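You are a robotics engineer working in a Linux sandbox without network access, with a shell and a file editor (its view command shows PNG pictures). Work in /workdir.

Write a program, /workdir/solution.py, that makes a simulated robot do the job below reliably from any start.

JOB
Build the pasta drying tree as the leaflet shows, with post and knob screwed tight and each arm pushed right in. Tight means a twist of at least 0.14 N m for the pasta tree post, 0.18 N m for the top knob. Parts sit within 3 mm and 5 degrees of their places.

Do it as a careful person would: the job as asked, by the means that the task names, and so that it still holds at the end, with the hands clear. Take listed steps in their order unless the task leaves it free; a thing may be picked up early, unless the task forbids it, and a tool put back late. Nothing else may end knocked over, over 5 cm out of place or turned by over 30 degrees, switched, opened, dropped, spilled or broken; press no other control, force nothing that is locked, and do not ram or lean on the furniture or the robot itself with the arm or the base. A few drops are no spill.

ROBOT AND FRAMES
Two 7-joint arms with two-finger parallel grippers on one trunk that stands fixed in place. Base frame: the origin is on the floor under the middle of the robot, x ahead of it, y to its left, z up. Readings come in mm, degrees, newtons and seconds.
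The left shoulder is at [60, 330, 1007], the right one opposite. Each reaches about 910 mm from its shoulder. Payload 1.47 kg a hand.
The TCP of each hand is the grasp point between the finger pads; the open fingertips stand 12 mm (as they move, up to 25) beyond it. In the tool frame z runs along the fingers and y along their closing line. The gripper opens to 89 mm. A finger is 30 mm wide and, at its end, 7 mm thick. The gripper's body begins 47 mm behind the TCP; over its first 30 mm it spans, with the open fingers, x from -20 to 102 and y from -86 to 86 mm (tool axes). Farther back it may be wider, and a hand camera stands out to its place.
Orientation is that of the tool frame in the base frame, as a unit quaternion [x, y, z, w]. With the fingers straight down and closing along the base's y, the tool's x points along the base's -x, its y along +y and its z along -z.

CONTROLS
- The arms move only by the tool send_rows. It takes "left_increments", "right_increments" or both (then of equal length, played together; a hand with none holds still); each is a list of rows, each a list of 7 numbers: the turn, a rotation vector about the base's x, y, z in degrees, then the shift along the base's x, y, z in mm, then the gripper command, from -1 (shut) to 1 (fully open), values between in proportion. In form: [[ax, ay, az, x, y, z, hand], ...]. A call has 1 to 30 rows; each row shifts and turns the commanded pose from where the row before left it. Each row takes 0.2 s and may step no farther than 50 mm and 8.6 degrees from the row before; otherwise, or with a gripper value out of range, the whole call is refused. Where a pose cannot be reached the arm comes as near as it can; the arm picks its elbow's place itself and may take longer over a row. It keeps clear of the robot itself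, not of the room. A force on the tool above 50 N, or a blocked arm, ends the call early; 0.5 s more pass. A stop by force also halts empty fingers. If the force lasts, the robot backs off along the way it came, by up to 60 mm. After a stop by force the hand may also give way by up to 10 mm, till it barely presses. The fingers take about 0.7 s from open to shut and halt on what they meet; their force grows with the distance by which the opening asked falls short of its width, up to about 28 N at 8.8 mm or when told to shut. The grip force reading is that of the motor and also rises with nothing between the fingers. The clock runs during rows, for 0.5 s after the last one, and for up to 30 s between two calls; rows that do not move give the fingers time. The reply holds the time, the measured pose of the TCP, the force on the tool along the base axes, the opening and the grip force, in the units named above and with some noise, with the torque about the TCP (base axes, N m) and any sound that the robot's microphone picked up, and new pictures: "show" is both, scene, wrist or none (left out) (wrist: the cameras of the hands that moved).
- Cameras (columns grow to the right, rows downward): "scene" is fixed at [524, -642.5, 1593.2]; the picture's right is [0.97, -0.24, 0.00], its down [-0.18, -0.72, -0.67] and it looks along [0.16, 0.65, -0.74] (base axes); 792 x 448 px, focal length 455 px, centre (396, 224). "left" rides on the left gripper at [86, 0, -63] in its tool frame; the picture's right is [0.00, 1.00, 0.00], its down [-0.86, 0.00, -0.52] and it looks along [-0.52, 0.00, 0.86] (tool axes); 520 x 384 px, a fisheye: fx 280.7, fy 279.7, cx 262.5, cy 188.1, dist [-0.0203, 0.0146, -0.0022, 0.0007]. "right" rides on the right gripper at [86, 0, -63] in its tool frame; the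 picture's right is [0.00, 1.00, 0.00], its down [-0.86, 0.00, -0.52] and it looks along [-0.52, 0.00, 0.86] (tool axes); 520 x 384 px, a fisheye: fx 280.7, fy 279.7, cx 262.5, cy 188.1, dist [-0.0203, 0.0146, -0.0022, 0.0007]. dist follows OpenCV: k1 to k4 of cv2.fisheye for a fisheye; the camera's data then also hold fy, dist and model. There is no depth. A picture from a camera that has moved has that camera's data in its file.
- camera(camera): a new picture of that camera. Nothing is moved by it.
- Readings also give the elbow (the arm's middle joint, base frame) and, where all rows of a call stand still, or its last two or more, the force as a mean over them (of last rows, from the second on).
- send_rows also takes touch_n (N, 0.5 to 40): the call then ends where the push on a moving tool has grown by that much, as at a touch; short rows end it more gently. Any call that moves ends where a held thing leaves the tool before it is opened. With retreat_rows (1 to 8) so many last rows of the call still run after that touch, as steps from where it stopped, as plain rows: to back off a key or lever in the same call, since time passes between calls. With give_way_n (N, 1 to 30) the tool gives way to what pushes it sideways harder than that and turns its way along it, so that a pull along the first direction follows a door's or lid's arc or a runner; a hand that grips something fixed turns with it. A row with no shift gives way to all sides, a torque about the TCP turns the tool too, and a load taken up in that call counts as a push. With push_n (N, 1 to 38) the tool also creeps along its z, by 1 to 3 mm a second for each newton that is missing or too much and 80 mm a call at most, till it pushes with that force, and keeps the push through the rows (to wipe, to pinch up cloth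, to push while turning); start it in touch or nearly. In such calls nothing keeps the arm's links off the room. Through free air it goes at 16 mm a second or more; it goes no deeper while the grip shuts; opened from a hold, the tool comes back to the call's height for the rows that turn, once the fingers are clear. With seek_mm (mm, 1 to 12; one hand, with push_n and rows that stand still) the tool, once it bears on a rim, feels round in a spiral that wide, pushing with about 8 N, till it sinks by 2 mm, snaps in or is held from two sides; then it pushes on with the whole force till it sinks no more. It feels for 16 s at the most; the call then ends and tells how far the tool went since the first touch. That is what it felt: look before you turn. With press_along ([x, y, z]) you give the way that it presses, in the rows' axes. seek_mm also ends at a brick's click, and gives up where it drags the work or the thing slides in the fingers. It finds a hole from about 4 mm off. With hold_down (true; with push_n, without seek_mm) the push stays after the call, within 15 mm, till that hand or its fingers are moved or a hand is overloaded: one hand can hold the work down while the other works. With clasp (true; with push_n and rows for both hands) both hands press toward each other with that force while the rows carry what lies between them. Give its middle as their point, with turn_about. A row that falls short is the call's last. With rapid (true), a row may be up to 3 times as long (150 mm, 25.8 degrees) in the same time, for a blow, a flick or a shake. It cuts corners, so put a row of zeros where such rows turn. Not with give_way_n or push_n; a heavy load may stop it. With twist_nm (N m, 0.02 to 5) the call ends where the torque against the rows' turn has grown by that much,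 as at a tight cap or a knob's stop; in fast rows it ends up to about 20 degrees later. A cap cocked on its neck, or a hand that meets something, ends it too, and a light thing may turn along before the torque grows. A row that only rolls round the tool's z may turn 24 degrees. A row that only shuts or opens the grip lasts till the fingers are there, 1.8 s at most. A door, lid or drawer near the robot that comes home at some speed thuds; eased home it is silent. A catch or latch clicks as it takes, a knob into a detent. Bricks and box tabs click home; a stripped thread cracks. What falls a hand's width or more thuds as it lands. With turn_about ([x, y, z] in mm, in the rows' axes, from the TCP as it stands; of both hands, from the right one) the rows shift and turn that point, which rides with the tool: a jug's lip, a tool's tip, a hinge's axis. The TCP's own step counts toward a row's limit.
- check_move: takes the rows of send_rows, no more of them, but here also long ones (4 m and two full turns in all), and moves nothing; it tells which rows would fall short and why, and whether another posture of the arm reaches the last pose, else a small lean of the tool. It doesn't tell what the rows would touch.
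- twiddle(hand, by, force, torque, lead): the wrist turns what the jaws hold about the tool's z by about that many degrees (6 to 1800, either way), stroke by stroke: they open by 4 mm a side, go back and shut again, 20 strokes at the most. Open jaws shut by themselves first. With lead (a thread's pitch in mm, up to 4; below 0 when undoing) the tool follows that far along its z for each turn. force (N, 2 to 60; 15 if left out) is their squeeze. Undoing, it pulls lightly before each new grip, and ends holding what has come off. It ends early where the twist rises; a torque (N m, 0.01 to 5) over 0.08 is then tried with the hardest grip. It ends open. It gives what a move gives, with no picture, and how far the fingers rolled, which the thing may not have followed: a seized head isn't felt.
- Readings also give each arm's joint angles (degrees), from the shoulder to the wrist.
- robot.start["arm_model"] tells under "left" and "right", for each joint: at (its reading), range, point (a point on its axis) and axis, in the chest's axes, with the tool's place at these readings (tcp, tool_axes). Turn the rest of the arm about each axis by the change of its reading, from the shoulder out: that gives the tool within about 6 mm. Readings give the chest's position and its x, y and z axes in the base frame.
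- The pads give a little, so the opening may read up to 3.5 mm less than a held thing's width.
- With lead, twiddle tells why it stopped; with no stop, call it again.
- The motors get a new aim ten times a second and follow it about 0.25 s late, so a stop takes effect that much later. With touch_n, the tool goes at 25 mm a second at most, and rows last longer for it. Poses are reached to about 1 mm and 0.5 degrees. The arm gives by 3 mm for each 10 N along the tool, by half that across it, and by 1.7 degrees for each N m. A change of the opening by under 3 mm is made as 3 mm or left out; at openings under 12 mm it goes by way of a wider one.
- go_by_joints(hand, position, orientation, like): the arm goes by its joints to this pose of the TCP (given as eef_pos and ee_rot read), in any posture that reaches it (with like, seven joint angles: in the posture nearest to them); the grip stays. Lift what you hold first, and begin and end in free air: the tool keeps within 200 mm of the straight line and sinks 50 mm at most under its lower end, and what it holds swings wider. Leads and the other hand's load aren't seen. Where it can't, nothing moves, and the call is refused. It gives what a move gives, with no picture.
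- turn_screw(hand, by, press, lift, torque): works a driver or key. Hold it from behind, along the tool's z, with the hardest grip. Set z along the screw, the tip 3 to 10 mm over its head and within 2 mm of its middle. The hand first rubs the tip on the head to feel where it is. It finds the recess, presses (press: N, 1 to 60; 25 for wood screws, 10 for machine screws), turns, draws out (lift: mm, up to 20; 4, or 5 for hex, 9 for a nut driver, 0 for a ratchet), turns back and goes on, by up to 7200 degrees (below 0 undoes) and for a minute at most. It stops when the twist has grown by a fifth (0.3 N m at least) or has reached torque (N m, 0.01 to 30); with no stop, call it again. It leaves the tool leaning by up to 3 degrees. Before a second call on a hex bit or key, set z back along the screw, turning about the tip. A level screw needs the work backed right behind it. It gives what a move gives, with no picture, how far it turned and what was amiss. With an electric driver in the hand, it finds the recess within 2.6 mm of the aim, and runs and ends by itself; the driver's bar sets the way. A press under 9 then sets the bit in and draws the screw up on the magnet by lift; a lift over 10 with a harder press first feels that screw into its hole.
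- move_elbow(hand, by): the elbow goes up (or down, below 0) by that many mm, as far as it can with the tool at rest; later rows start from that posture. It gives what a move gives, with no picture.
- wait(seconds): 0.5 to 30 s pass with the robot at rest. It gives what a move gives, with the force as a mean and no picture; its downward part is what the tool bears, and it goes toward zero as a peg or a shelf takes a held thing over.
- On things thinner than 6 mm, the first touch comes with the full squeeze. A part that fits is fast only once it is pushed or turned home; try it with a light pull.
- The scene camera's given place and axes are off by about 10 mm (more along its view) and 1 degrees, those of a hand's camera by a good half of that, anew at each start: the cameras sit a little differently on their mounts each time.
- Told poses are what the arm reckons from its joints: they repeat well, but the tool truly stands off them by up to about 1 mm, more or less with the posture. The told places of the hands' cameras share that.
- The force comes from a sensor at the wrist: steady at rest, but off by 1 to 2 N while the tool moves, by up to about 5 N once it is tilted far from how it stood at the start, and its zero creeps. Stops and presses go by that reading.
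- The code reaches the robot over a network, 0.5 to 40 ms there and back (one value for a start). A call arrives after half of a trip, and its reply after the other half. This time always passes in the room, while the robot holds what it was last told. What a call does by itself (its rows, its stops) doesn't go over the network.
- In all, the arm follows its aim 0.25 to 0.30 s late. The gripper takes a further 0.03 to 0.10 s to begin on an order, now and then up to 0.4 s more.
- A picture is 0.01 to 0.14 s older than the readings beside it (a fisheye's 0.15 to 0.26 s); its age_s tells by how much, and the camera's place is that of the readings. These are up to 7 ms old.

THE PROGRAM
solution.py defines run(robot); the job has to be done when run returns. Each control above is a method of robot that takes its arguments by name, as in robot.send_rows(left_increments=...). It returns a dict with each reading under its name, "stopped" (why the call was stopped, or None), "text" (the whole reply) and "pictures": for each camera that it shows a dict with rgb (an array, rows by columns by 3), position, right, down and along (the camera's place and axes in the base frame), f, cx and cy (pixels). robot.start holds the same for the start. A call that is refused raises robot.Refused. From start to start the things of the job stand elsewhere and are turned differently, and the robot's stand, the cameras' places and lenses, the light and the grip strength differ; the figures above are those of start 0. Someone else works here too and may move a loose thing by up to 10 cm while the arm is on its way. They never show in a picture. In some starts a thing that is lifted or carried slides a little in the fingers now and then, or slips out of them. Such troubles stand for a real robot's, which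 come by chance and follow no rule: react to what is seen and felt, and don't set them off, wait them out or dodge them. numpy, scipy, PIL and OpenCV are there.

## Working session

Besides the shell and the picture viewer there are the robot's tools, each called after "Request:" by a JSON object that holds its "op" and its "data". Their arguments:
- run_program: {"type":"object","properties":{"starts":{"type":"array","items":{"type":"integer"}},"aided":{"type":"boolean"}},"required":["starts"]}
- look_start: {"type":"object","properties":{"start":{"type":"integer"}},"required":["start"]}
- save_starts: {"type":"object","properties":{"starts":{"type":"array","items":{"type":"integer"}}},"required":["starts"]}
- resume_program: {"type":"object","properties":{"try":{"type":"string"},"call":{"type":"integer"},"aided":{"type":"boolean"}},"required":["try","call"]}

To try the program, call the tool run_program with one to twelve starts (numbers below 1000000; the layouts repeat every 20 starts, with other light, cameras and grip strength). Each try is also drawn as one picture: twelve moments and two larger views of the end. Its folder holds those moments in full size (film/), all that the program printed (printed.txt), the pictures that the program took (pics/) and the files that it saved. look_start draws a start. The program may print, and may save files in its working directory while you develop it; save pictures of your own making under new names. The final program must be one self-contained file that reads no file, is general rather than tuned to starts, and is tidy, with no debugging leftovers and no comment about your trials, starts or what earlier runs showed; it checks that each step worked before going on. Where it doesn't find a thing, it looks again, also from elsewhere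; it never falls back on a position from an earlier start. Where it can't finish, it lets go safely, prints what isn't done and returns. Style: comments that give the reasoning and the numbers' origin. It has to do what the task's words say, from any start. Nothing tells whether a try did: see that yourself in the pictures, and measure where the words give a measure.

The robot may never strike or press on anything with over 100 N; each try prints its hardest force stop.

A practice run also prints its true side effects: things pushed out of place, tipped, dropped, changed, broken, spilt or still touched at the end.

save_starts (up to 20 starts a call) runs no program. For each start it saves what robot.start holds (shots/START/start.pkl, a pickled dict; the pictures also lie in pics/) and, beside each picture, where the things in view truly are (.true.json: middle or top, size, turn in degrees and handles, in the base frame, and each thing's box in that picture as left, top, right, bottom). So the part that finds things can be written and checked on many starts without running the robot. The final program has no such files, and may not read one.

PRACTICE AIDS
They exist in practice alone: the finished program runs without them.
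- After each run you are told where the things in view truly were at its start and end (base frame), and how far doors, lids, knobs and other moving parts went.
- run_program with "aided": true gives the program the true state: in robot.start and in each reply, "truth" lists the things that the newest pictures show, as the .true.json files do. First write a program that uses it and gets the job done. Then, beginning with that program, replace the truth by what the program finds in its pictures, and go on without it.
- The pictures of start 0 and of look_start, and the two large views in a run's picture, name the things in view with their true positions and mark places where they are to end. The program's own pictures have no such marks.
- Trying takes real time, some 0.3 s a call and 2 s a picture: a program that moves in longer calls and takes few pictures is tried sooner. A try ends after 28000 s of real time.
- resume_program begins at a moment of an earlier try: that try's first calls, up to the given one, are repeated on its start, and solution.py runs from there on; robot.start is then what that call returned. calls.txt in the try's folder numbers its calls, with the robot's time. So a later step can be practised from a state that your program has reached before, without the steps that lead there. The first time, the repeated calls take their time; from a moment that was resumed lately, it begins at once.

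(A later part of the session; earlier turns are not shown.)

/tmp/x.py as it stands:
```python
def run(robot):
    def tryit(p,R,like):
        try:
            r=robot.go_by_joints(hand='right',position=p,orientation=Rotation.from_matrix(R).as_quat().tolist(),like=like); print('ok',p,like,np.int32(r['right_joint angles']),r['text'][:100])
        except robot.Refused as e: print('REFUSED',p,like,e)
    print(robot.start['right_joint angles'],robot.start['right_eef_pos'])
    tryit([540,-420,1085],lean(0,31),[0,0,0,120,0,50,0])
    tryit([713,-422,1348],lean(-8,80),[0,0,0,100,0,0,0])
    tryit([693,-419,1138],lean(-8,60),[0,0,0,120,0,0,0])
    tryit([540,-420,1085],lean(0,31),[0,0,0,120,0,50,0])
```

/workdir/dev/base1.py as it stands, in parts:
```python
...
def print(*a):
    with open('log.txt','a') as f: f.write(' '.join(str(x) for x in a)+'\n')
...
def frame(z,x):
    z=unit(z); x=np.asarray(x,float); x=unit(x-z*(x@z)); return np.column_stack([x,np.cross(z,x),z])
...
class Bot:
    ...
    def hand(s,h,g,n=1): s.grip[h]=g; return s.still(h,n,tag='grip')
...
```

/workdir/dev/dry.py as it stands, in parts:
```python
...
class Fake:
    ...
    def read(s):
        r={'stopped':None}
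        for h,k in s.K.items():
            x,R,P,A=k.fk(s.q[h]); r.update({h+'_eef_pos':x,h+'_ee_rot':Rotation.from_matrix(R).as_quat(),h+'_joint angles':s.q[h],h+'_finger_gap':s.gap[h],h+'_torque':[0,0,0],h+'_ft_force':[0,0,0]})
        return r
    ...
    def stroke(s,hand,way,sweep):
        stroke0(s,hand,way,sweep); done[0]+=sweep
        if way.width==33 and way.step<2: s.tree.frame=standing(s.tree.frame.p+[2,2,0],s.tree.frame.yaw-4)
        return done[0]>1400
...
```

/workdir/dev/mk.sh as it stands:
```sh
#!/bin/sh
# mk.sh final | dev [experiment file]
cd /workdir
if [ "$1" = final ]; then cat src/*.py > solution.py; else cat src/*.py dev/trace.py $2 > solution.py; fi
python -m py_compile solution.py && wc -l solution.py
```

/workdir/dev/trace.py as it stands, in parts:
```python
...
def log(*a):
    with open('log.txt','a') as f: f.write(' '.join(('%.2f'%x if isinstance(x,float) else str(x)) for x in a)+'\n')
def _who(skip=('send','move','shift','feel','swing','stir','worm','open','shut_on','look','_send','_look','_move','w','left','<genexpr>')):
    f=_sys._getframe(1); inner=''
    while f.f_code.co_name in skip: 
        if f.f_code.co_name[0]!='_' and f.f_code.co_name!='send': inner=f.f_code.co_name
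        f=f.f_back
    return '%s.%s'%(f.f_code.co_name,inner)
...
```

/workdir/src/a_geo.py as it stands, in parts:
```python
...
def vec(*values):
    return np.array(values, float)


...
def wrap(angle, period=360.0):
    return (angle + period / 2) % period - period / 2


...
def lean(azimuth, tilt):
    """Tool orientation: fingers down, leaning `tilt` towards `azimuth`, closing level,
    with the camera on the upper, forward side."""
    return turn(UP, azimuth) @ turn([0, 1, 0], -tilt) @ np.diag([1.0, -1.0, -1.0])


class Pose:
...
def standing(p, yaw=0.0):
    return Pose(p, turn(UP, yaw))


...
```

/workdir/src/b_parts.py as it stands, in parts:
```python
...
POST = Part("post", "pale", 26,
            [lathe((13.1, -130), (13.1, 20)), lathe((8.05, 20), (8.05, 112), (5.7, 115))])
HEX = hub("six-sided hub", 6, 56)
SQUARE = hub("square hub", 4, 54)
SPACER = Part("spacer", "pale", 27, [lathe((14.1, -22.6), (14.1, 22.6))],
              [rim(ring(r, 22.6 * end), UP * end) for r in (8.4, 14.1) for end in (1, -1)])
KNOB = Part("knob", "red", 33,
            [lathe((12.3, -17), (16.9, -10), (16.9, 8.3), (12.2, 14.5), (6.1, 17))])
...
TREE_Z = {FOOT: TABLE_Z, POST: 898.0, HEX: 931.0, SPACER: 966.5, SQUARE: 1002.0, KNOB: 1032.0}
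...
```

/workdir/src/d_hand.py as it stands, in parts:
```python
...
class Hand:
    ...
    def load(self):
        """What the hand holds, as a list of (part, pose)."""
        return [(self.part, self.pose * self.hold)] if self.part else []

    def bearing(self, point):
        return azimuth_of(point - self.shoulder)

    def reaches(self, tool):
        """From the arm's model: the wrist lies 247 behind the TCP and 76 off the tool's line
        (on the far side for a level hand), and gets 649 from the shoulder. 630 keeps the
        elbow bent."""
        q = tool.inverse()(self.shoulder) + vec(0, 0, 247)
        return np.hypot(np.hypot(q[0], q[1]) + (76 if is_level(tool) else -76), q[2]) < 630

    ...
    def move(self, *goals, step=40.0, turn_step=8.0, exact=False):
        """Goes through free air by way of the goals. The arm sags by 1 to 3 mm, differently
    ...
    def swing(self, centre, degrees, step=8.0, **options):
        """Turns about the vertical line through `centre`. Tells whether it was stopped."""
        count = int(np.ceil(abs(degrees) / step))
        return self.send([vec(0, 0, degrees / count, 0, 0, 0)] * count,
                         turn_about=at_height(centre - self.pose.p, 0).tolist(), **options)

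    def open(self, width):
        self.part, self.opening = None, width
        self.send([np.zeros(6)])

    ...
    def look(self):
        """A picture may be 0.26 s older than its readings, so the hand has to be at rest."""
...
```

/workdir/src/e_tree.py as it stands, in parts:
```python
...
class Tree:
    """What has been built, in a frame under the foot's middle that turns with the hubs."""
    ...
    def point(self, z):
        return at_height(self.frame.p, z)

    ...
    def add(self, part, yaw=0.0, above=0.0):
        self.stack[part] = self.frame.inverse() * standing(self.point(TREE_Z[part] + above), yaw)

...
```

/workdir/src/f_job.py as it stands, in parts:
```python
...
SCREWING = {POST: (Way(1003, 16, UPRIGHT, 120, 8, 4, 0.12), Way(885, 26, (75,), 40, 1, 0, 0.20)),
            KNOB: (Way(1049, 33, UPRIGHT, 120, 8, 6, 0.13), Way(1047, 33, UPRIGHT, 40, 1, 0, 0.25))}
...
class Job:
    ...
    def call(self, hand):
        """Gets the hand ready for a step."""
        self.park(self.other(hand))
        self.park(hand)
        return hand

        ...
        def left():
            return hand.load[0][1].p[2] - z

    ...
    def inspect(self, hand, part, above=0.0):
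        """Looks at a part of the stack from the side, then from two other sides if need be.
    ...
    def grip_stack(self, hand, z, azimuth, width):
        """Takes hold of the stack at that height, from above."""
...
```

```bash
cd /workdir && awk '$1>=447 && $1<=585 {printf "%s:%.1f%s ", $1, $2-p, ($4=="send_rows"?"":"("$4")")} {p=$2}' runs/044_start106/calls.txt | fold -w 200; echo; python - <<'EOF'
import json,glob,numpy as np
for f in ('497','534','568','602','731'):
    d=json.load(open(f'runs/044_start106/pics/{f}_left.json')); a=np.array(d['along']); dn=np.array(d['down'])
    z=0.8552*a-0.5183*dn; x=-0.5183*a-0.8552*dn
    print(f,'tilt %.1f'%np.degrees(np.arccos(-z[2])),'tcp',(np.array(d['position'])-86*x+63*z).round(1))
EOF
cat dev/res.py; for d in runs/042_start{6,12,13} runs/039_start46; do echo $d; awk '/== STEP screw knob/{f=1} /== STEP place_tree/{if(f)exit} f' $d/log.txt | grep -E "stroke.swing" | sed -n '1,6p;40,46p' | cut -c1-150; done
```

```text
447:0.8 448:0.0(camera) 449:2.6 450:1.0 451:1.0 452:1.0 453:0.8 454:2.0 455:1.6 456:1.6 457:0.8 458:1.0 459:4.0 460:1.0 461:1.0 462:1.0 463:1.6 464:0.8 465:2.0 466:1.6 467:1.6 468:0.8 469:1.0 470:4.0 
471:1.0 472:1.0 473:1.0 474:0.8 475:1.9 476:1.6 477:1.6 478:0.8 479:1.0 480:2.6 481:0.9(move_elbow) 482:0.8 483:0.0(camera) 484:2.8 485:1.0 486:1.0 487:0.8 488:1.6 489:1.6 490:1.6 491:0.8 492:1.0 493:
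4.0 494:1.0 495:1.5 496:0.8 497:1.6 498:1.6 499:1.6 500:0.8 501:1.0 502:4.0 503:1.0 504:1.0 505:1.0 506:1.2 507:0.8 508:2.0 509:1.6 510:1.6 511:0.9 512:1.0 513:2.4 514:0.9(move_elbow) 515:0.8 516:0.0(
camera) 517:3.2 518:1.0 519:1.0 520:1.0 521:1.2 522:0.8 523:1.6 524:1.6 525:1.6 526:0.8 527:1.0 528:4.0 529:1.0 530:1.2 531:0.8 532:1.6 533:1.6 534:1.6 535:0.8 536:1.0 537:4.0 538:1.0 539:1.2 540:0.8 
541:1.6 542:1.6 543:1.6 544:0.8 545:1.0 546:2.2 547:0.8(move_elbow) 548:0.9 549:0.0(camera) 550:2.5 551:1.0 552:1.6 553:0.8 554:1.6 555:1.6 556:1.7 557:0.8 558:1.0 559:4.0 560:1.0 561:1.0 562:1.0 563:
1.5 564:0.8 565:1.6 566:1.6 567:1.6 568:0.8 569:1.0 570:4.0 571:1.0 572:1.0 573:1.0 574:1.2 575:0.8 576:1.6 577:1.6 578:1.6 579:1.6 580:1.8 581:2.2 582:0.9(move_elbow) 583:0.8 584:0.0(camera) 585:2.6 
497 tilt 30.0 tcp [ 670.1   10.6 1049.9]
534 tilt 30.0 tcp [ 669.2    9.7 1049.8]
568 tilt 29.9 tcp [ 669.1   10.3 1050.2]
602 tilt 29.9 tcp [ 669.7    9.8 1049.9]
731 tilt 15.2 tcp [ 667.8    8.1 1049.4]
# res.py run look-number experiment.py : dev build that resumes with the program's state at that look (or state call number: sNNN)
import sys,glob,pickle,subprocess
run,n,exp=sys.argv[1:4]
S=sorted(glob.glob(f'runs/{run}/state_*.pk'))
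if n[0]=='s':
    d=pickle.load(open(f'runs/{run}/state_%04d.pk'%int(n[1:]),'rb')); d['held']=None
else:
    d=pickle.load(open(S[0],'rb')); l=pickle.load(open(glob.glob(f'runs/{run}/{n}_*.pkl')[0],'rb'))
    d.update(l['tree']); d['held']=l['held'] and (l['side'],*l['held']); d['n']=int(n)
    d['mounts']=[(m,t,0 if l['held'] and l['side']==h else l['last'][h+'_finger_gap']) for (m,t,o),h in zip(d['mounts'],('left','right'))]
    print([x.strip() for x in open(f'runs/{run}/log.txt') if x.startswith('LOOK '+n)])
open('/tmp/exp.py','w').write('STATE=%r\n'%pickle.dumps(d)+open(exp).read())
subprocess.run(['dev/mk.sh','dev','/tmp/exp.py'])
runs/042_start6
runs/042_start12
runs/042_start13
runs/039_start46
```

```bash
cd /workdir && cat > dev/s106.py <<'EOF'

def job106(robot):
    job=Job(robot)
    job.left.mount,job.right.mount=vec(-1.14,1.88,3.81,-0.64,-0.21,0.1),vec(3.05,4.66,7.26,-0.04,0.17,-0.27)
    job.left.tint,job.right.tint=TINTS
    job.tree=t=Tree(standing([669.2,10.3,740])); job.spot=vec(671,15,740)
    job.trays={h:vec(733,-90+310*h.sign,740) for h in (job.left,job.right)}
    for p in (POST,HEX,SPACER,SQUARE): t.add(p,0.5)
    t.add(KNOB,above=4.5); job.left.opening=KNOB.width+14
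    return job
EOF
python - <<'EOF' >> dev/s106.py
import sys; sys.argv=['x','044_start106','671','15','0','0']
import io,contextlib
with contextlib.redirect_stdout(io.StringIO()): exec(open('dev/t20.py').read())
print('TINTS=%r'%((tint['left'],tint['right']),))
EOF
cat dev/s106.py > /tmp/x.py; cat >> /tmp/x.py <<'EOF'
def experiment(robot):
    job=job106(robot); tree=job.tree; hand=job.left; way=SCREWING[KNOB][0]
    at=lambda a,above=0: Pose(tree.point(way.z+above),lean(a,30))
    span=[a for a in hand.bearing(tree.frame.p)+np.arange(-60,61,4) if hand.reaches(at(a,25))]
    log('span',span[0],span[-1])
    for k in range(4):
        hand.move(at(span[-1]),exact=True); hand.look()
        job.stroke(hand,way,np.ptp(span)); hand.look()
EOF
sed -i "s/def _who(skip=('send',/def _who(skip=('order','send',/" dev/trace.py; dev/mk.sh dev /tmp/x.py; tail -1 dev/s106.py
```

```text
1914 solution.py
TINTS=(-0.04850063472986221, -0.07209423929452896)
```

Request:
{"op": "resume_program", "data": {"try": "044_start106", "call": 483, "aided": true}}

```text
start 106: the program ran to its end; ended at 736 s after 55 calls; force stops 0; side effects: none; picture: runs/045_start106/film.png
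truly, at the start (base frame, mm): pasta tree foot middle [733.0, -90.0, 761.0], turned -91.0 degrees; six-sided hub middle [652.0, -266.0, 757.0], turned -90.0 degrees; long drying arm middle [735.0, 389.0, 761.0], turned 2.0 degrees; long drying arm middle [736.0, 354.0, 761.0], turned 2.0 degrees; long drying arm middle [737.0, 319.0, 761.0], turned 2.0 degrees; long drying arm middle [739.0, 284.0, 761.0], turned 2.0 degrees; long drying arm middle [740.0, 249.0, 761.0], turned 2.0 degrees; long drying arm middle [741.0, 214.0, 761.0], turned 2.0 degrees; square hub middle [752.0, -265.0, 757.0], turned -90.0 degrees; short drying arm middle [687.0, -361.0, 761.0], turned 0.0 degrees; short drying arm middle [687.0, -396.0, 761.0], turned 0.0 degrees; short drying arm middle [687.0, -431.0, 761.0], turned 0.0 degrees; short drying arm middle [687.0, -466.0, 761.0], turned 0.0 degrees; spacer sleeve middle [847.0, -265.0, 766.0], turned -90.0 degrees; pasta tree post middle [742.0, 168.0, 766.0], turned -88.0 degrees; top knob middle [847.0, -355.0, 761.0], turned -90.0 degrees
truly, at the end (base frame, mm): pasta tree foot middle [669.0, 10.0, 761.0], turned -93.0 degrees; six-sided hub middle [669.0, 11.0, 931.0], turned -59.0 degrees; long drying arm middle [735.0, 389.0, 761.0], turned 2.0 degrees; long drying arm middle [736.0, 354.0, 761.0], turned 2.0 degrees; long drying arm middle [737.0, 319.0, 761.0], turned 2.0 degrees; long drying arm middle [739.0, 284.0, 761.0], turned 2.0 degrees; long drying arm middle [740.0, 249.0, 761.0], turned 2.0 degrees; long drying arm middle [741.0, 214.0, 761.0], turned 2.0 degrees; square hub middle [669.0, 10.0, 1002.0], turned -101.0 degrees; short drying arm middle [687.0, -361.0, 761.0], turned 0.0 degrees; short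 drying arm middle [687.0, -396.0, 761.0], turned 0.0 degrees; short drying arm middle [687.0, -431.0, 761.0], turned 0.0 degrees; short drying arm middle [687.0, -466.0, 761.0], turned 0.0 degrees; spacer sleeve middle [669.0, 11.0, 967.0], turned -67.0 degrees; pasta tree post middle [669.0, 10.0, 898.0], turned -112.0 degrees; top knob middle [669.0, 10.0, 1035.0], turned 59.0 degrees
```

```bash
cd /workdir && sed 's/  */ /g' runs/045_start106/log.txt | cut -c1-175 | head -70
```

```text
span -87.69 32.31
 experiment.move l t675 [ 669.1 10.5 1048.6] az32.4 F [-0.5 -0.3 0.3] Tz0.01 g46.8 J 33 34 5 62 -32 74 76 
LOOK 001_experiment t676 call 3
 TRUE foot [669 10 761] y-93 t0; six- [669 10 931] y-60 t0; squa [ 669 11 1002] y-89 t0; spac [670 10 967] y-65 t0; post [669 10 898] y-112 t0; top [ 669 10 1037] y-179 t0;
 stroke.shut_on l t677 [ 669.1 10.5 1048.6] az32.4 F [-0.2 -0.5 0.3] Tz0.03 g32.8 J 33 34 5 62 -32 74 76 
 stroke. l t677 [ 669.1 10.4 1048.6] az32.4 F [-0.6 -0.2 3.7] Tz0.04 g32.8 J 33 34 5 62 -32 73 76 
 stroke.<genexpr> l t679 [ 669.2 10.5 1048.5] az-7.3 F [-0.6 -0.9 3.8] Tz0.07 g32.8 J 17 22 15 86 -24 46 36 
 stroke.<genexpr> l t681 [ 669.4 10.2 1048.4] az-47.7 F [-0.8 -0.8 3.9] Tz0.09 g32.8 J -3 25 35 86 -4 44 -19 
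 stroke.<genexpr> l t682 [ 669. 10.2 1048.2] az-87.4 F [ 0.1 -1.1 4. ] Tz0.06 g32.8 J -7 41 45 63 -2 68 -60 
 stroke. l t683 [ 669. 10.1 1048.3] az-87.3 F [ 0.1 -0.9 0.6] Tz0.06 g32.8 J -7 41 45 63 -2 68 -60 
 stroke.open l t684 [ 669.1 10.5 1048.4] az-87.8 F [-0.3 -0.3 0.1] Tz0.04 g46.8 J -6 41 45 63 -2 69 -60 
LOOK 002_experiment t685 call 12
 TRUE foot [669 10 761] y-93 t0; six- [669 10 931] y-60 t0; squa [ 669 11 1002] y-89 t0; spac [670 10 967] y-65 t0; post [669 10 898] y-112 t0; top [ 669 10 1036] y60 t0;
 experiment.move l t689 [ 669.5 10.3 1048.1] az32.7 F [-0.3 -0.4 0.1] Tz0.03 g46.8 J 32 34 6 62 -32 73 77 
 experiment.move l t690 [ 669.1 9.9 1049.7] az32.2 F [-0.5 -0.1 0. ] Tz0.00 g46.8 J 33 35 6 61 -33 74 76 
 experiment.move l t691 [ 668.7 10.9 1048.7] az32.2 F [-0.4 -0.3 0. ] Tz0.04 g46.8 J 32 35 6 61 -32 74 76 
 experiment.move l t692 [ 669.7 10.3 1048.7] az32.7 F [-0.3 -0.2 0.1] Tz0.02 g46.8 J 32 35 6 60 -32 75 76 
LOOK 003_experiment t693 call 18
 TRUE foot [669 10 761] y-93 t0; six- [669 10 931] y-60 t0; squa [ 669 11 1002] y-89 t0; spac [670 10 967] y-65 t0; post [669 10 898] y-112 t0; top [ 669 10 1036] y60 t0;
 stroke.shut_on l t694 [ 669.7 10.4 1049. ] az32.7 F [-0.5 -0.2 0.2] Tz0.01 g33.2 J 32 35 6 60 -32 75 76 
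 stroke. l t695 [ 669.5 10.4 1049. ] az32.7 F [-0.5 0. 3.5] Tz-0.01 g33.2 J 32 35 6 61 -32 75 76 
 stroke.<genexpr> l t696 [ 669.5 10.2 1048.9] az-7.5 F [-0.7 -0.2 3.4] Tz0.06 g33.2 J 17 22 16 85 -24 46 36 
 stroke.<genexpr> l t698 [ 669.6 9.7 1048.9] az-47.3 F [-0.8 0.4 3.6] Tz0.07 g33.2 J -3 25 35 86 -5 43 -18 
 stroke.<genexpr> l t700 [ 669.1 9.8 1048.7] az-87.5 F [-0.4 0. 4. ] Tz0.06 g33.2 J -7 41 45 63 -2 68 -60 
 stroke. l t701 [ 669.2 9.9 1048.7] az-87.5 F [-0.2 -0.2 0.8] Tz0.03 g33.2 J -7 41 45 63 -2 68 -60 
 stroke.open l t702 [ 669.2 9.8 1048.7] az-87.5 F [-0.4 -0.2 0. ] Tz0.04 g47.3 J -7 41 45 63 -2 68 -60 
LOOK 004_experiment t702 call 27
 TRUE foot [669 10 761] y-93 t0; six- [669 11 931] y-59 t0; squa [ 669 10 1002] y-101 t0; spac [669 11 967] y-67 t0; post [669 10 898] y-112 t0; top [ 669 10 1036] y-59 t0;
 experiment.move l t706 [ 669.1 9.3 1049.2] az32.1 F [-0.5 -0.1 0.2] Tz-0.01 g47.3 J 32 35 6 61 -32 74 76 
 experiment.move l t707 [ 668.7 11. 1049.3] az32.6 F [-0.4 -0.3 0. ] Tz0.04 g47.3 J 32 35 6 61 -33 74 76 
 experiment.move l t708 [ 669.3 9.7 1048.7] az32.3 F [-0.5 -0.3 -0.1] Tz0.01 g47.3 J 32 35 6 61 -32 74 76 
 experiment.move l t709 [ 669.8 10.8 1048.6] az32.2 F [-0.4 -0.2 0.1] Tz0.01 g47.3 J 32 35 6 61 -33 74 76 
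LOOK 005_experiment t710 call 33
 TRUE foot [669 10 761] y-93 t0; six- [669 11 931] y-59 t0; squa [ 669 10 1002] y-101 t0; spac [669 11 967] y-67 t0; post [669 10 898] y-112 t0; top [ 669 10 1036] y-59 t0;
 stroke.shut_on l t711 [ 669.8 10.8 1048.7] az32.2 F [-0.4 -0.4 0.2] Tz0.02 g34.0 J 32 35 6 61 -33 74 76 
 stroke. l t712 [ 669.8 10.8 1048.7] az32.3 F [-0.7 -0.1 3.6] Tz0.01 g34.0 J 32 35 6 61 -33 74 76 
 stroke.<genexpr> l t714 [ 669.9 9.9 1048.7] az-7.8 F [ 0.3 -0.3 3.5] Tz0.07 g34.0 J 17 22 15 86 -24 46 36 
 stroke.<genexpr> l t716 [ 669.6 9.6 1048.7] az-47.6 F [ 0.3 -0.1 2.8] Tz0.05 g34.0 J -3 25 35 86 -4 43 -19 
 stroke.<genexpr> l t717 [ 668.8 9.3 1048.6] az-87.9 F [ 0.4 -0.9 3.6] Tz0.07 g34.0 J -7 41 45 63 -2 68 -61 
 stroke. l t718 [ 668.9 9.2 1048.6] az-87.9 F [ 0.1 -0.5 0.6] Tz0.06 g34.0 J -6 41 45 63 -2 69 -61 
 stroke.open l t719 [ 668. 9.7 1048.3] az-87.9 F [-0.3 -0.3 0.1] Tz0.04 g46.8 J -7 41 45 63 -2 68 -61 
LOOK 006_experiment t720 call 42
 TRUE foot [669 10 761] y-93 t0; six- [669 11 931] y-59 t0; squa [ 669 10 1002] y-101 t0; spac [669 11 967] y-67 t0; post [669 10 898] y-112 t0; top [ 669 10 1036] y-179 t0;
 experiment.move l t724 [ 670.3 9.5 1049.1] az32.4 F [-0.4 -0.3 0.2] Tz0.02 g46.8 J 32 35 6 60 -32 75 76 
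 experiment.move l t725 [ 669.4 10.4 1049. ] az32.5 F [-0.5 -0.2 0. ] Tz0.01 g46.8 J 33 35 5 61 -32 75 76 
LOOK 007_experiment t726 call 46
 TRUE foot [669 10 761] y-93 t0; six- [669 11 931] y-59 t0; squa [ 669 10 1002] y-101 t0; spac [669 11 967] y-67 t0; post [669 10 898] y-112 t0; top [ 669 10 1036] y-179 t0;
 stroke.shut_on l t727 [ 669.1 10. 1049.2] az32.4 F [-0.4 -0.5 0.7] Tz0.05 g32.8 J 33 35 5 62 -32 74 76 
 stroke. l t728 [ 669.1 10. 1049.2] az32.5 F [-0.6 -0.2 3.9] Tz0.04 g32.8 J 33 34 5 62 -32 74 76 
 stroke.<genexpr> l t729 [ 669.2 10. 1049. ] az-7.8 F [-0.8 -0.5 3.6] Tz0.08 g32.8 J 17 21 15 86 -24 46 36 
 stroke.<genexpr> l t731 [ 669.2 9.9 1048.9] az-47.7 F [ 0. -0.5 3.6] Tz0.07 g32.8 J -3 24 35 87 -4 43 -19 
 stroke.<genexpr> l t733 [ 669. 9.9 1048.8] az-87.5 F [ 0.7 -1. 4.3] Tz0.08 g32.8 J -7 41 45 64 -1 68 -61 
 stroke. l t733 [ 669. 10. 1048.8] az-87.5 F [ 1.7 -1.8 0.6] Tz0.08 g32.8 J -7 41 45 64 -1 68 -61 
 stroke.open l t734 [ 668. 10.8 1048.3] az-87.5 F [-0.3 -0.5 0.1] Tz0.05 g46.8 J -6 41 45 63 -2 69 -60 
LOOK 008_experiment t735 call 55
 TRUE foot [669 10 761] y-93 t0; six- [669 11 931] y-59 t0; squa [ 669 10 1002] y-101 t0; spac [669 11 967] y-67 t0; post [669 10 898] y-112 t0; top [ 669 10 1035] y59 t0;
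END cpu 0.51 calls 55
```

```bash
cd /workdir && for d in runs/039_start46 runs/039_start50 runs/042_start13; do echo $d; for P in post knob; do awk -v P="$P" '$0 ~ "== STEP screw "P {f=1;next} /== STEP/{if(f)exit} f' $d/log.txt | grep -E "STOP|TRUE" | tail -9 | sed 's/  */ /g; s/J [-0-9 ]*STOP/STOP/; s/ t0;/;/g' | cut -c1-190; echo; done; done
```

```text
runs/039_start46
 TRUE foot [733 -88 761] y-92; post [733 -88 899] y126;
 stroke.<genexpr> r t304 [ 733.5 -86.8 1002.6] az79.2 F [-0.9 -0.3 0.5] Tz-0.02 g16.0 STOP stopped in row 2 (right hand): the torque grew by the amount
 TRUE foot [733 -87 761] y-91; post [733 -87 898] y-109;
 stroke.<genexpr> r t317 [ 733. -85.6 1003.1] az79.2 F [ 1.8 1.2 -0.3] Tz0.00 g15.6 STOP stopped in row 2 (right hand): the torque grew by the amount
 TRUE foot [733 -87 761] y-91; post [733 -87 898] y-108;
 stroke.<genexpr> l t341 [733. -87.1 884.7] az-13.7 F [0. 0.4 0.2] Tz-0.09 g25.2 STOP stopped in row 3 (left hand): the torque grew by the amount 
 TRUE foot [733 -87 761] y-91; post [733 -87 898] y-110;
 stroke.<genexpr> l t353 [733.5 -87.3 884.5] az-12.4 F [-0.1 0.3 0.2] Tz-0.05 g25.2 STOP stopped in row 3 (left hand): the torque grew by the amount 
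 TRUE foot [733 -87 761] y-91; post [733 -87 898] y-111;

 TRUE foot [665 14 761] y-91; six- [666 14 931] y-60; squa [ 666 15 1002] y-90; spac [665 15 967] y-64; post [665 14 898] y-110; top [ 665 14 1033] y-180;
 stroke.<genexpr> l t879 [ 665.4 15.1 1048.9] az30.5 F [-0.5 -1.2 -0.5] Tz0.00 g34.0 STOP stopped in row 2 (left hand): the torque grew by the amount 
 TRUE foot [664 14 761] y-90; six- [664 14 931] y-60; squa [ 665 14 1002] y-90; spac [664 14 967] y-63; post [664 14 898] y-110; top [ 664 14 1032] y-57;
 stroke.<genexpr> l t894 [ 664.7 15.4 1049.6] az30.4 F [0.2 0. 0.3] Tz-0.01 g34.0 STOP stopped in row 2 (left hand): the torque grew by the amount 
 TRUE foot [664 15 761] y-88; six- [664 14 931] y-60; squa [ 664 15 1002] y-90; spac [664 15 967] y-63; post [664 15 898] y-110; top [ 664 15 1032] y-59;
 stroke.<genexpr> l t922 [ 665.1 14. 1046.3] az-29.6 F [ 0.3 -0.4 0.7] Tz-0.13 g32.4 STOP stopped in row 24 (left hand): the torque grew by the amount
 TRUE foot [664 15 761] y-88; six- [664 14 931] y-61; squa [ 664 15 1002] y-91; spac [664 15 967] y-65; post [664 15 898] y-111; top [ 664 15 1032] y-65;
 stroke.<genexpr> l t933 [ 664.7 14.9 1047.3] az-13.5 F [ 0.5 -0.7 0.2] Tz-0.16 g34.0 STOP stopped in row 8 (left hand): the torque grew by the amount 
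 TRUE foot [664 15 761] y-88; six- [664 14 931] y-66; squa [ 664 15 1002] y-96; spac [664 15 967] y-69; post [664 15 898] y-116; top [ 664 15 1032] y-71;

runs/039_start50
 TRUE foot [664 56 761] y166; post [664 56 899] y132;
 stroke.<genexpr> l t312 [ 665. 55.7 1003.1] az31.2 F [-1.1 -0.5 1. ] Tz-0.15 g15.5 STOP stopped in row 3 (left hand): the torque grew by the amount 
 TRUE foot [664 56 761] y166; post [664 56 898] y-116;
 stroke.<genexpr> l t326 [ 665.7 56.4 1002.9] az32.7 F [-0.3 -0.5 0.9] Tz-0.13 g15.5 STOP stopped in row 2 (left hand): the torque grew by the amount 
 TRUE foot [664 56 761] y166; post [664 56 898] y-116;
 stroke.<genexpr> l t351 [663.5 54.8 885.5] az-9.2 F [-0.4 0.4 0.3] Tz-0.17 g25.7 STOP stopped in row 6 (left hand): the torque grew by the amount 
 TRUE foot [664 56 761] y166; post [664 56 898] y-121;
 stroke.<genexpr> l t362 [663.6 54.8 885. ] az-4.8 F [ 0.5 0.2 -0.4] Tz-0.26 g25.1 STOP stopped in row 3 (left hand): the torque grew by the amount 
 TRUE foot [664 56 761] y166; post [664 56 898] y-122;

 TRUE foot [641 42 761] y167; six- [640 42 931] y-62; squa [ 641 42 1002] y-93; spac [640 42 967] y-74; post [641 42 898] y-121; top [ 641 42 1033] y177;
 stroke.<genexpr> l t871 [ 641. 42.2 1048. ] az25.3 F [-0.8 0.1 0.3] Tz-0.16 g33.3 STOP stopped in row 3 (left hand): the torque grew by the amount 
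 TRUE foot [640 42 761] y166; six- [640 42 931] y-64; squa [ 640 42 1002] y-94; spac [640 42 967] y-75; post [640 42 898] y-122; top [ 640 42 1032] y-75;
 stroke.<genexpr> l t884 [ 640.3 42.1 1049.1] az32.1 F [-0.4 -0.3 0. ] Tz-0.23 g32.3 STOP stopped in row 2 (left hand): the torque grew by the amount 
 TRUE foot [640 42 761] y167; six- [640 42 931] y-61; squa [ 640 42 1002] y-91; spac [640 42 967] y-73; post [640 42 898] y-120; top [ 640 42 1032] y-76;
 stroke.<genexpr> l t902 [ 640.4 41.9 1047.1] az-7.9 F [-0.6 -0.6 0.2] Tz-0.14 g32.3 STOP stopped in row 3 (left hand): the torque grew by the amount 
 TRUE foot [640 42 761] y167; six- [640 42 931] y-63; squa [ 640 42 1002] y-93; spac [640 42 967] y-74; post [640 42 898] y-122; top [ 640 42 1032] y-78;
 stroke.<genexpr> l t911 [ 639.8 41.9 1047.2] az-7.6 F [-1. -1. 0.] Tz-0.25 g32.3 STOP stopped in row 3 (left hand): the torque grew by the amount 
 TRUE foot [640 42 761] y167; six- [640 42 931] y-64; squa [ 640 42 1002] y-94; spac [640 42 967] y-75; post [640 42 898] y-123; top [ 640 42 1032] y-79;

runs/042_start13
 TRUE foot [717 97 761] y-171; post [717 97 899] y170;
 stroke.<genexpr> l t330 [ 716.9 97.3 1003.2] az38.3 F [-1.5 -0.9 0.9] Tz-0.09 g15.6 STOP stopped in row 2 (left hand): the torque grew by the amount 
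 TRUE foot [716 97 761] y-171; post [716 97 898] y-63;
 stroke.<genexpr> l t344 [ 717.5 97.3 1002.4] az31.1 F [ 1.7 -2.2 0.8] Tz0.03 g16.1 STOP stopped in row 3 (left hand): the torque grew by the amount 
 TRUE foot [717 96 761] y-171; post [717 96 898] y-64;
 stroke.<genexpr> l t366 [717.1 96.4 884.8] az-1.2 F [-0.7 -1.6 0.2] Tz0.09 g25.2 STOP stopped in row 3 (left hand): the torque grew by the amount 
 TRUE foot [717 96 761] y-171; post [717 96 898] y-65;
 stroke.<genexpr> l t378 [716.4 96.3 884.7] az-0.9 F [-0.5 0.6 0. ] Tz-0.05 g25.5 STOP stopped in row 3 (left hand): the torque grew by the amount 
 TRUE foot [716 96 761] y-171; post [716 96 898] y-65;

 TRUE foot [656 70 761] y-171; six- [656 70 931] y-60; squa [ 656 70 1002] y-90; spac [656 70 967] y-29 t180; post [656 70 898] y-65; top [ 656 70 1033] y170;
 stroke.<genexpr> l t993 [ 656. 69.6 1049.3] az24.9 F [1.2 1. 1. ] Tz-0.14 g32.5 STOP stopped in row 3 (left hand): the torque grew by the amount 
 TRUE foot [656 70 761] y-171; six- [656 70 931] y-65; squa [ 656 70 1002] y-96; spac [656 70 967] y-34 t180; post [656 70 898] y-71; top [ 656 70 1032] y-82;
 stroke.<genexpr> l t1004 [ 656.7 70.5 1048.4] az24.2 F [1.8 0.8 1.1] Tz-0.15 g32.5 STOP stopped in row 3 (left hand): the torque grew by the amount 
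 TRUE foot [656 70 761] y-171; six- [656 70 931] y-69; squa [ 656 70 1002] y-99; spac [656 70 967] y-38 t180; post [656 70 898] y-74; top [ 656 70 1032] y-84;
 stroke.<genexpr> l t1028 [ 657. 70.3 1046.7] az-15.6 F [ 1.4 -0.1 0.8] Tz-0.21 g32.5 STOP stopped in row 14 (left hand): the torque grew by the amount
 TRUE foot [656 70 761] y-171; six- [656 70 931] y-70; squa [ 656 71 1002] y-100; spac [656 70 967] y-39 t180; post [656 70 898] y-75; top [ 656 70 1032] y-88;
 stroke.<genexpr> l t1042 [ 656.5 70.3 1046. ] az-16.3 F [0.9 0.3 1.8] Tz-0.11 g32.5 STOP stopped in row 14 (left hand): the torque grew by the amount
 TRUE foot [656 70 761] y-171; six- [656 70 931] y-71; squa [ 656 70 1002] y-101; spac [656 70 967] y-39 t180; post [656 70 898] y-76; top [ 656 70 1032] y-89;
```

```bash
cd /workdir && cat dev/s106.py > /tmp/x.py; cat >> /tmp/x.py <<'EOF'
def experiment(robot):
    job=job106(robot); tree=job.tree; tree.frame=standing([668.4,8.7,740]); tree.add(KNOB); tree.add(HEX,-6.8); tree.add(SQUARE,-17.6)
    hand=job.call(job.right); ahead=hand.bearing(tree.frame.p)
    job.grip_stack(hand,TREE_Z[SQUARE]+19,ahead+wrap(-17.6-ahead,90),SQUARE.width); hand.look()
    for k in range(3):
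        hand.swing(tree.frame.p,4,step=0.5); hand.look()
    hand.open(SQUARE.width+20); hand.look()
    job.inspect(hand,SQUARE)
    job.grip_stack(hand,1049,ahead,KNOB.width); hand.look()
    for k in range(3):
        hand.swing(tree.frame.p,8,step=1); hand.look()
    hand.open(60); job.inspect(hand,SQUARE)
EOF
dev/mk.sh dev /tmp/x.py
```

```text
1918 solution.py
```

Request:
{"op": "resume_program", "data": {"try": "044_start106", "call": 686, "aided": true}}

```text
start 106: the program ran to its end; ended at 1005 s after 45 calls; force stops 0; side effects: none; picture: runs/046_start106/film.png
truly, at the start (base frame, mm): pasta tree foot middle [733.0, -90.0, 761.0], turned -91.0 degrees; six-sided hub middle [652.0, -266.0, 757.0], turned -90.0 degrees; long drying arm middle [735.0, 389.0, 761.0], turned 2.0 degrees; long drying arm middle [736.0, 354.0, 761.0], turned 2.0 degrees; long drying arm middle [737.0, 319.0, 761.0], turned 2.0 degrees; long drying arm middle [739.0, 284.0, 761.0], turned 2.0 degrees; long drying arm middle [740.0, 249.0, 761.0], turned 2.0 degrees; long drying arm middle [741.0, 214.0, 761.0], turned 2.0 degrees; square hub middle [752.0, -265.0, 757.0], turned -90.0 degrees; short drying arm middle [687.0, -361.0, 761.0], turned 0.0 degrees; short drying arm middle [687.0, -396.0, 761.0], turned 0.0 degrees; short drying arm middle [687.0, -431.0, 761.0], turned 0.0 degrees; short drying arm middle [687.0, -466.0, 761.0], turned 0.0 degrees; spacer sleeve middle [847.0, -265.0, 766.0], turned -90.0 degrees; pasta tree post middle [742.0, 168.0, 766.0], turned -88.0 degrees; top knob middle [847.0, -355.0, 761.0], turned -90.0 degrees
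truly, at the end (base frame, mm): pasta tree foot middle [668.0, 8.0, 761.0], turned -91.0 degrees; six-sided hub middle [668.0, 9.0, 931.0], turned -31.0 degrees; long drying arm middle [735.0, 389.0, 761.0], turned 2.0 degrees; long drying arm middle [736.0, 354.0, 761.0], turned 2.0 degrees; long drying arm middle [737.0, 319.0, 761.0], turned 2.0 degrees; long drying arm middle [739.0, 284.0, 761.0], turned 2.0 degrees; long drying arm middle [740.0, 249.0, 761.0], turned 2.0 degrees; long drying arm middle [741.0, 214.0, 761.0], turned 2.0 degrees; square hub middle [668.0, 8.0, 1002.0], turned -72.0 degrees; short drying arm middle [687.0, -361.0, 761.0], turned 0.0 degrees; short drying arm middle [687.0, -396.0, 761.0], turned 0.0 degrees; short drying arm middle [687.0, -431.0, 761.0], turned 0.0 degrees; short drying arm middle [687.0, -466.0, 761.0], turned 0.0 degrees; spacer sleeve middle [668.0, 8.0, 967.0], turned -40.0 degrees; pasta tree post middle [668.0, 8.0, 898.0], turned -84.0 degrees; top knob middle [668.0, 8.0, 1032.0], turned -40.0 degrees
```

```bash
cd /workdir && sed 's/  */ /g; s/ J [-0-9 ]*//; s/ t0;/;/g' runs/046_start106/log.txt | grep -E "swing|TRUE|SETB|shut|open|Trace|Error|height" | cut -c1-175
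```

```text
 TRUE foot [668 8 761] y-91; six- [668 9 931] y-67; squa [ 668 8 1002] y-108; spac [668 8 967] y-75; post [668 8 898] y-119; top [ 668 8 1032] y-76;
 grip_stack.shut_on r t967 [ 668.1 8.1 1021.2] az72.4 F [-1.3 1. 0.5] Tz-0.12 g54.1
 TRUE foot [668 8 761] y-91; six- [668 9 931] y-67; squa [ 668 8 1002] y-108; spac [668 8 966] y-75; post [668 8 898] y-119; top [ 668 8 1032] y-76;
 experiment.swing r t970 [ 668.2 8.2 1021.2] az75.8 F [-2.4 0.7 0.7] Tz-0.36 g54.1
 TRUE foot [668 8 761] y-91; six- [668 9 931] y-63; squa [ 668 8 1002] y-104; spac [668 8 966] y-72; post [668 8 898] y-115; top [ 668 8 1032] y-72;
 experiment.swing r t973 [ 668.2 8.2 1021.2] az79.8 F [-2.6 0.9 0.4] Tz-0.35 g54.1
 TRUE foot [668 8 761] y-91; six- [668 9 931] y-59; squa [ 668 8 1002] y-100; spac [668 8 966] y-68; post [668 8 898] y-111; top [ 668 8 1032] y-68;
 experiment.swing r t976 [ 668.3 8.2 1021.3] az84.1 F [-2.4 0.9 0.7] Tz-0.34 g54.1
 TRUE foot [668 8 761] y-91; six- [668 9 931] y-55; squa [ 668 8 1002] y-96; spac [668 8 966] y-63; post [668 8 898] y-107; top [ 668 8 1032] y-64;
 experiment.open r t978 [ 668.3 8.2 1021.3] az84.2 F [-1.3 1. 0.6] Tz-0.14 g74.5
 TRUE foot [668 8 761] y-91; six- [668 9 931] y-55; squa [ 668 8 1002] y-96; spac [668 8 967] y-63; post [668 8 898] y-107; top [ 668 8 1032] y-64;
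 TRUE foot [668 8 761] y-91; six- [668 9 931] y-55; squa [ 668 8 1002] y-96; spac [668 8 967] y-63; post [668 8 898] y-107; top [ 668 8 1032] y-64;
 height square hub 1001.88 true 1002.00 hub yaw err -0.9 0.3
 TRUE foot [668 8 761] y-91; six- [668 9 931] y-55; squa [ 668 8 1002] y-96; spac [668 8 967] y-63; post [668 8 898] y-107; top [ 668 8 1032] y-64;
 grip_stack.shut_on r t990 [ 667.8 8.2 1048.7] az29.0 F [-1.8 0.6 0.5] Tz-0.08 g34.0
 TRUE foot [668 8 761] y-91; six- [668 9 931] y-55; squa [ 668 8 1002] y-96; spac [668 8 967] y-63; post [668 8 898] y-107; top [ 668 8 1032] y-64;
 experiment.swing r t993 [ 667.8 8.1 1048.7] az37.0 F [-1.9 1.8 0.3] Tz-0.25 g34.0
 TRUE foot [668 8 761] y-91; six- [668 8 931] y-47; squa [ 668 8 1002] y-88; spac [668 8 967] y-56; post [668 8 898] y-100; top [ 668 8 1032] y-56;
 experiment.swing r t996 [ 667.8 8.2 1048.8] az45.0 F [-1.5 1.2 0.4] Tz-0.16 g34.0
 TRUE foot [668 8 761] y-91; six- [668 9 931] y-39; squa [ 668 8 1002] y-80; spac [668 8 967] y-48; post [668 8 898] y-92; top [ 668 8 1032] y-48;
 experiment.swing r t999 [ 667.9 8.2 1048.8] az53.2 F [-3.4 1.6 0.9] Tz-0.16 g34.0
 TRUE foot [668 8 761] y-91; six- [668 9 931] y-31; squa [ 669 8 1002] y-72; spac [668 8 967] y-40; post [668 8 898] y-84; top [ 668 8 1032] y-40;
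 experiment.open r t1001 [ 667.9 7.5 1048.6] az53.2 F [-1.2 0.8 0.7] Tz-0.14 g60.0
 TRUE foot [668 8 761] y-91; six- [668 9 931] y-31; squa [ 668 8 1002] y-72; spac [668 8 967] y-40; post [668 8 898] y-84; top [ 668 8 1032] y-40;
 height square hub 1002.08 true 1002.00 hub yaw err -0.3 0.2
```

```bash
cd /workdir && python - <<'EOF'
import re,glob,numpy as np
for P,key in(('knob','top'),('post','post')):
  out=[]
  for f in sorted(glob.glob('runs/039_*/log.txt')+glob.glob('runs/042_*/log.txt')):
    t=open(f).read(); m=t.split('== STEP screw '+P)
    if len(m)<2: continue
    b=m[1].split('== STEP')[0]; total=0; az=None; sw=0; z0=None
    for l in b.split('\n'):
        a=re.search(r'az(-?[\d.]+)',l)
        if 'TRUE' in l and z0 is None: z0=re.search(key+r'\s*\[\s*-?\d+\s+-?\d+\s+(\d+)\]',l); z0=z0 and z0.group(1)
        if 'stroke.shut_on' in l: az=float(a.group(1)); s=0
        elif 'stroke.<genexpr>' in l or 'stroke.swing' in l:
            d=(az-float(a.group(1)))%360; d=d if d<180 else 0; total+=d; s+=d; sw=max(sw,s); az=float(a.group(1))
            if 'STOP' in l and total>600: break
    out.append('%s:%.2f(%d,z%s)'%(f.split('/')[1].replace('_start','/'),total/360,sw,z0))
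  print(P,' '.join(out))
EOF
for s in 100:642:60 103:640:38; do IFS=: read n x y <<< "$s"; timeout 250 python dev/t20.py 044_start$n $x $y 600 1000 | grep -v "(0.00) square 0.0" | cut -c1-120; done
```

```text
knob 039/22:6.04(120,z1038) 039/27:6.19(120,z1038) 039/35:6.04(120,z1038) 039/40:6.06(120,z1038) 039/41:6.03(120,z1038) 039/45:6.03(120,z1038) 039/46:6.01(120,z1038) 039/49:6.01(120,z1038) 039/50:6.02(120,z1038) 039/51:6.03(120,z1038) 039/54:6.02(120,z1038) 042/12:6.01(120,z1038) 042/13:6.03(120,z1038) 042/14:6.01(120,z1038) 042/15:6.03(120,z1038) 042/16:6.01(120,z1038) 042/17:6.01(120,z1038) 042/18:6.03(120,z1038) 042/19:6.01(120,z1038) 042/3:6.09(120,z1038) 042/35:6.02(120,z1038) 042/4:6.14(120,z1038) 042/6:6.02(120,z1038)
post 039/17:4.03(120,z903) 039/22:4.05(120,z903) 039/27:3.99(120,z903) 039/35:4.00(120,z903) 039/40:3.97(120,z903) 039/41:4.00(120,z903) 039/45:4.01(120,z903) 039/46:4.00(120,z903) 039/49:4.01(120,z903) 039/50:4.01(120,z903) 039/51:4.01(120,z903) 039/54:4.00(120,z903) 042/12:3.98(120,z903) 042/13:4.00(120,z903) 042/14:4.01(120,z903) 042/15:4.02(120,z903) 042/16:4.02(120,z903) 042/17:3.97(120,z903) 042/18:4.10(120,z903) 042/19:4.00(120,z903) 042/3:4.05(120,z903) 042/35:3.99(120,z903) 042/4:3.99(120,z903) 042/6:4.04(120,z903)
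128 128
right [ 5.48 -0.74 -6.73 -0.26 -0.18  1.02] [698.68  87.74 740.  ] 0.8544600938967136
left [ 1.06 -3.26  0.6  -0.35 -0.9   0.07] [698.9  86.7 740. ] 0.6837209302325581
472 636 521_left [641.22  58.93] hex -1.2 (0.61) square 0.9 (0.75) skew 2.0
503 678 553_left [641.13  58.93] hex -1.3 (0.69) square 0.8 (0.73) skew 2.1
538 725 590_left [642.25  59.36] hex -1.5 (0.61) square 0.2 (0.75) skew 1.7
567 767 620_left [641.92  59.48] hex -1.5 (0.70) square 0.3 (0.74) skew 1.8
598 810 652_left [641.97  59.15] hex -1.4 (0.68) square 0.3 (0.74) skew 1.7
630 853 685_left [642.31  59.06] hex -3.2 (0.76) square -1.5 (0.71) skew 1.7
644 872 699_left [642.24  59.28] hex 0.0 (0.00) square -5.0 (0.28) skew -5.0
657 891 713_left [642.07  59.24] hex -9.6 (0.57) square -8.8 (0.75) skew 0.8
668 907 724_left [641.81  59.06] hex -9.6 (0.61) square -8.6 (0.82) skew 1.0
673 914 729_left [641.64  59.08] hex 0.0 (0.00) square -8.8 (0.38) skew -8.8
687 933 743_left [642.98  59.16] hex 0.2 (0.50) square -0.1 (0.80) skew -0.3
693 944 750_left [642.37  58.35] hex -1.6 (0.78) square -0.3 (0.81) skew 1.3
717 975 774_right [642.54  59.55] hex 0.1 (0.73) square -0.0 (0.69) skew -0.1
721 983 778_left [642.92  58.66] hex 0.1 (0.45) square -0.4 (0.68) skew -0.5
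127 127
right [-2.41  6.34  7.06 -0.68  0.27 -0.16] [690.15  38.93 740.  ] 0.8643410852713178
left [-6.4   4.46  1.75  0.63 -0.12  0.35] [690.44  38.85 740.  ] 0.7605633802816901
447 600 495_left [642.04  39.67] hex 1.0 (0.69) square -0.8 (0.71) skew -1.8
480 647 529_left [642.01  39.72] hex -0.7 (0.76) square -0.8 (0.69) skew -0.1
509 689 559_left [641.81  39.56] hex -0.0 (0.71) square -0.9 (0.73) skew -0.8
539 731 590_left [641.8   39.58] hex -0.3 (0.70) square -0.9 (0.69) skew -0.6
571 774 623_left [642.35  39.6 ] hex -0.8 (0.82) square -1.2 (0.73) skew -0.4
605 820 658_left [642.52  39.4 ] hex 1.4 (0.65) square -1.2 (0.71) skew -2.6
639 865 693_left [642.45  39.17] hex 5.7 (0.65) square -1.1 (0.69) skew -6.8
653 885 708_left [642.22  39.42] hex 0.0 (0.00) square -1.2 (0.54) skew -1.2
663 899 718_left [642.63  39.08] hex -7.2 (0.65) square -7.7 (0.78) skew -0.5
674 913 729_left [641.97  39.5 ] hex -6.8 (0.45) square -6.8 (0.74) skew -0.0
678 920 734_left [642.19  39.65] hex 0.0 (0.00) square -7.3 (0.65) skew -7.3
693 941 749_left [639.34  38.88] hex -0.2 (0.31) square -0.7 (0.78) skew -0.5
699 949 755_left [639.34  38.18] hex 2.7 (0.61) square -2.2 (0.61) skew -4.9
702 952 758_left [640.03  37.52] hex 0.4 (0.93) square 0.0 (0.00) skew -0.4
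725 982 782_right [639.17  38.02] hex 0.0 (0.00) square -1.4 (0.78) skew -1.4
729 990 786_left [640.36  38.84] hex 0.1 (0.51) square 2.5 (0.75) skew 2.4
```

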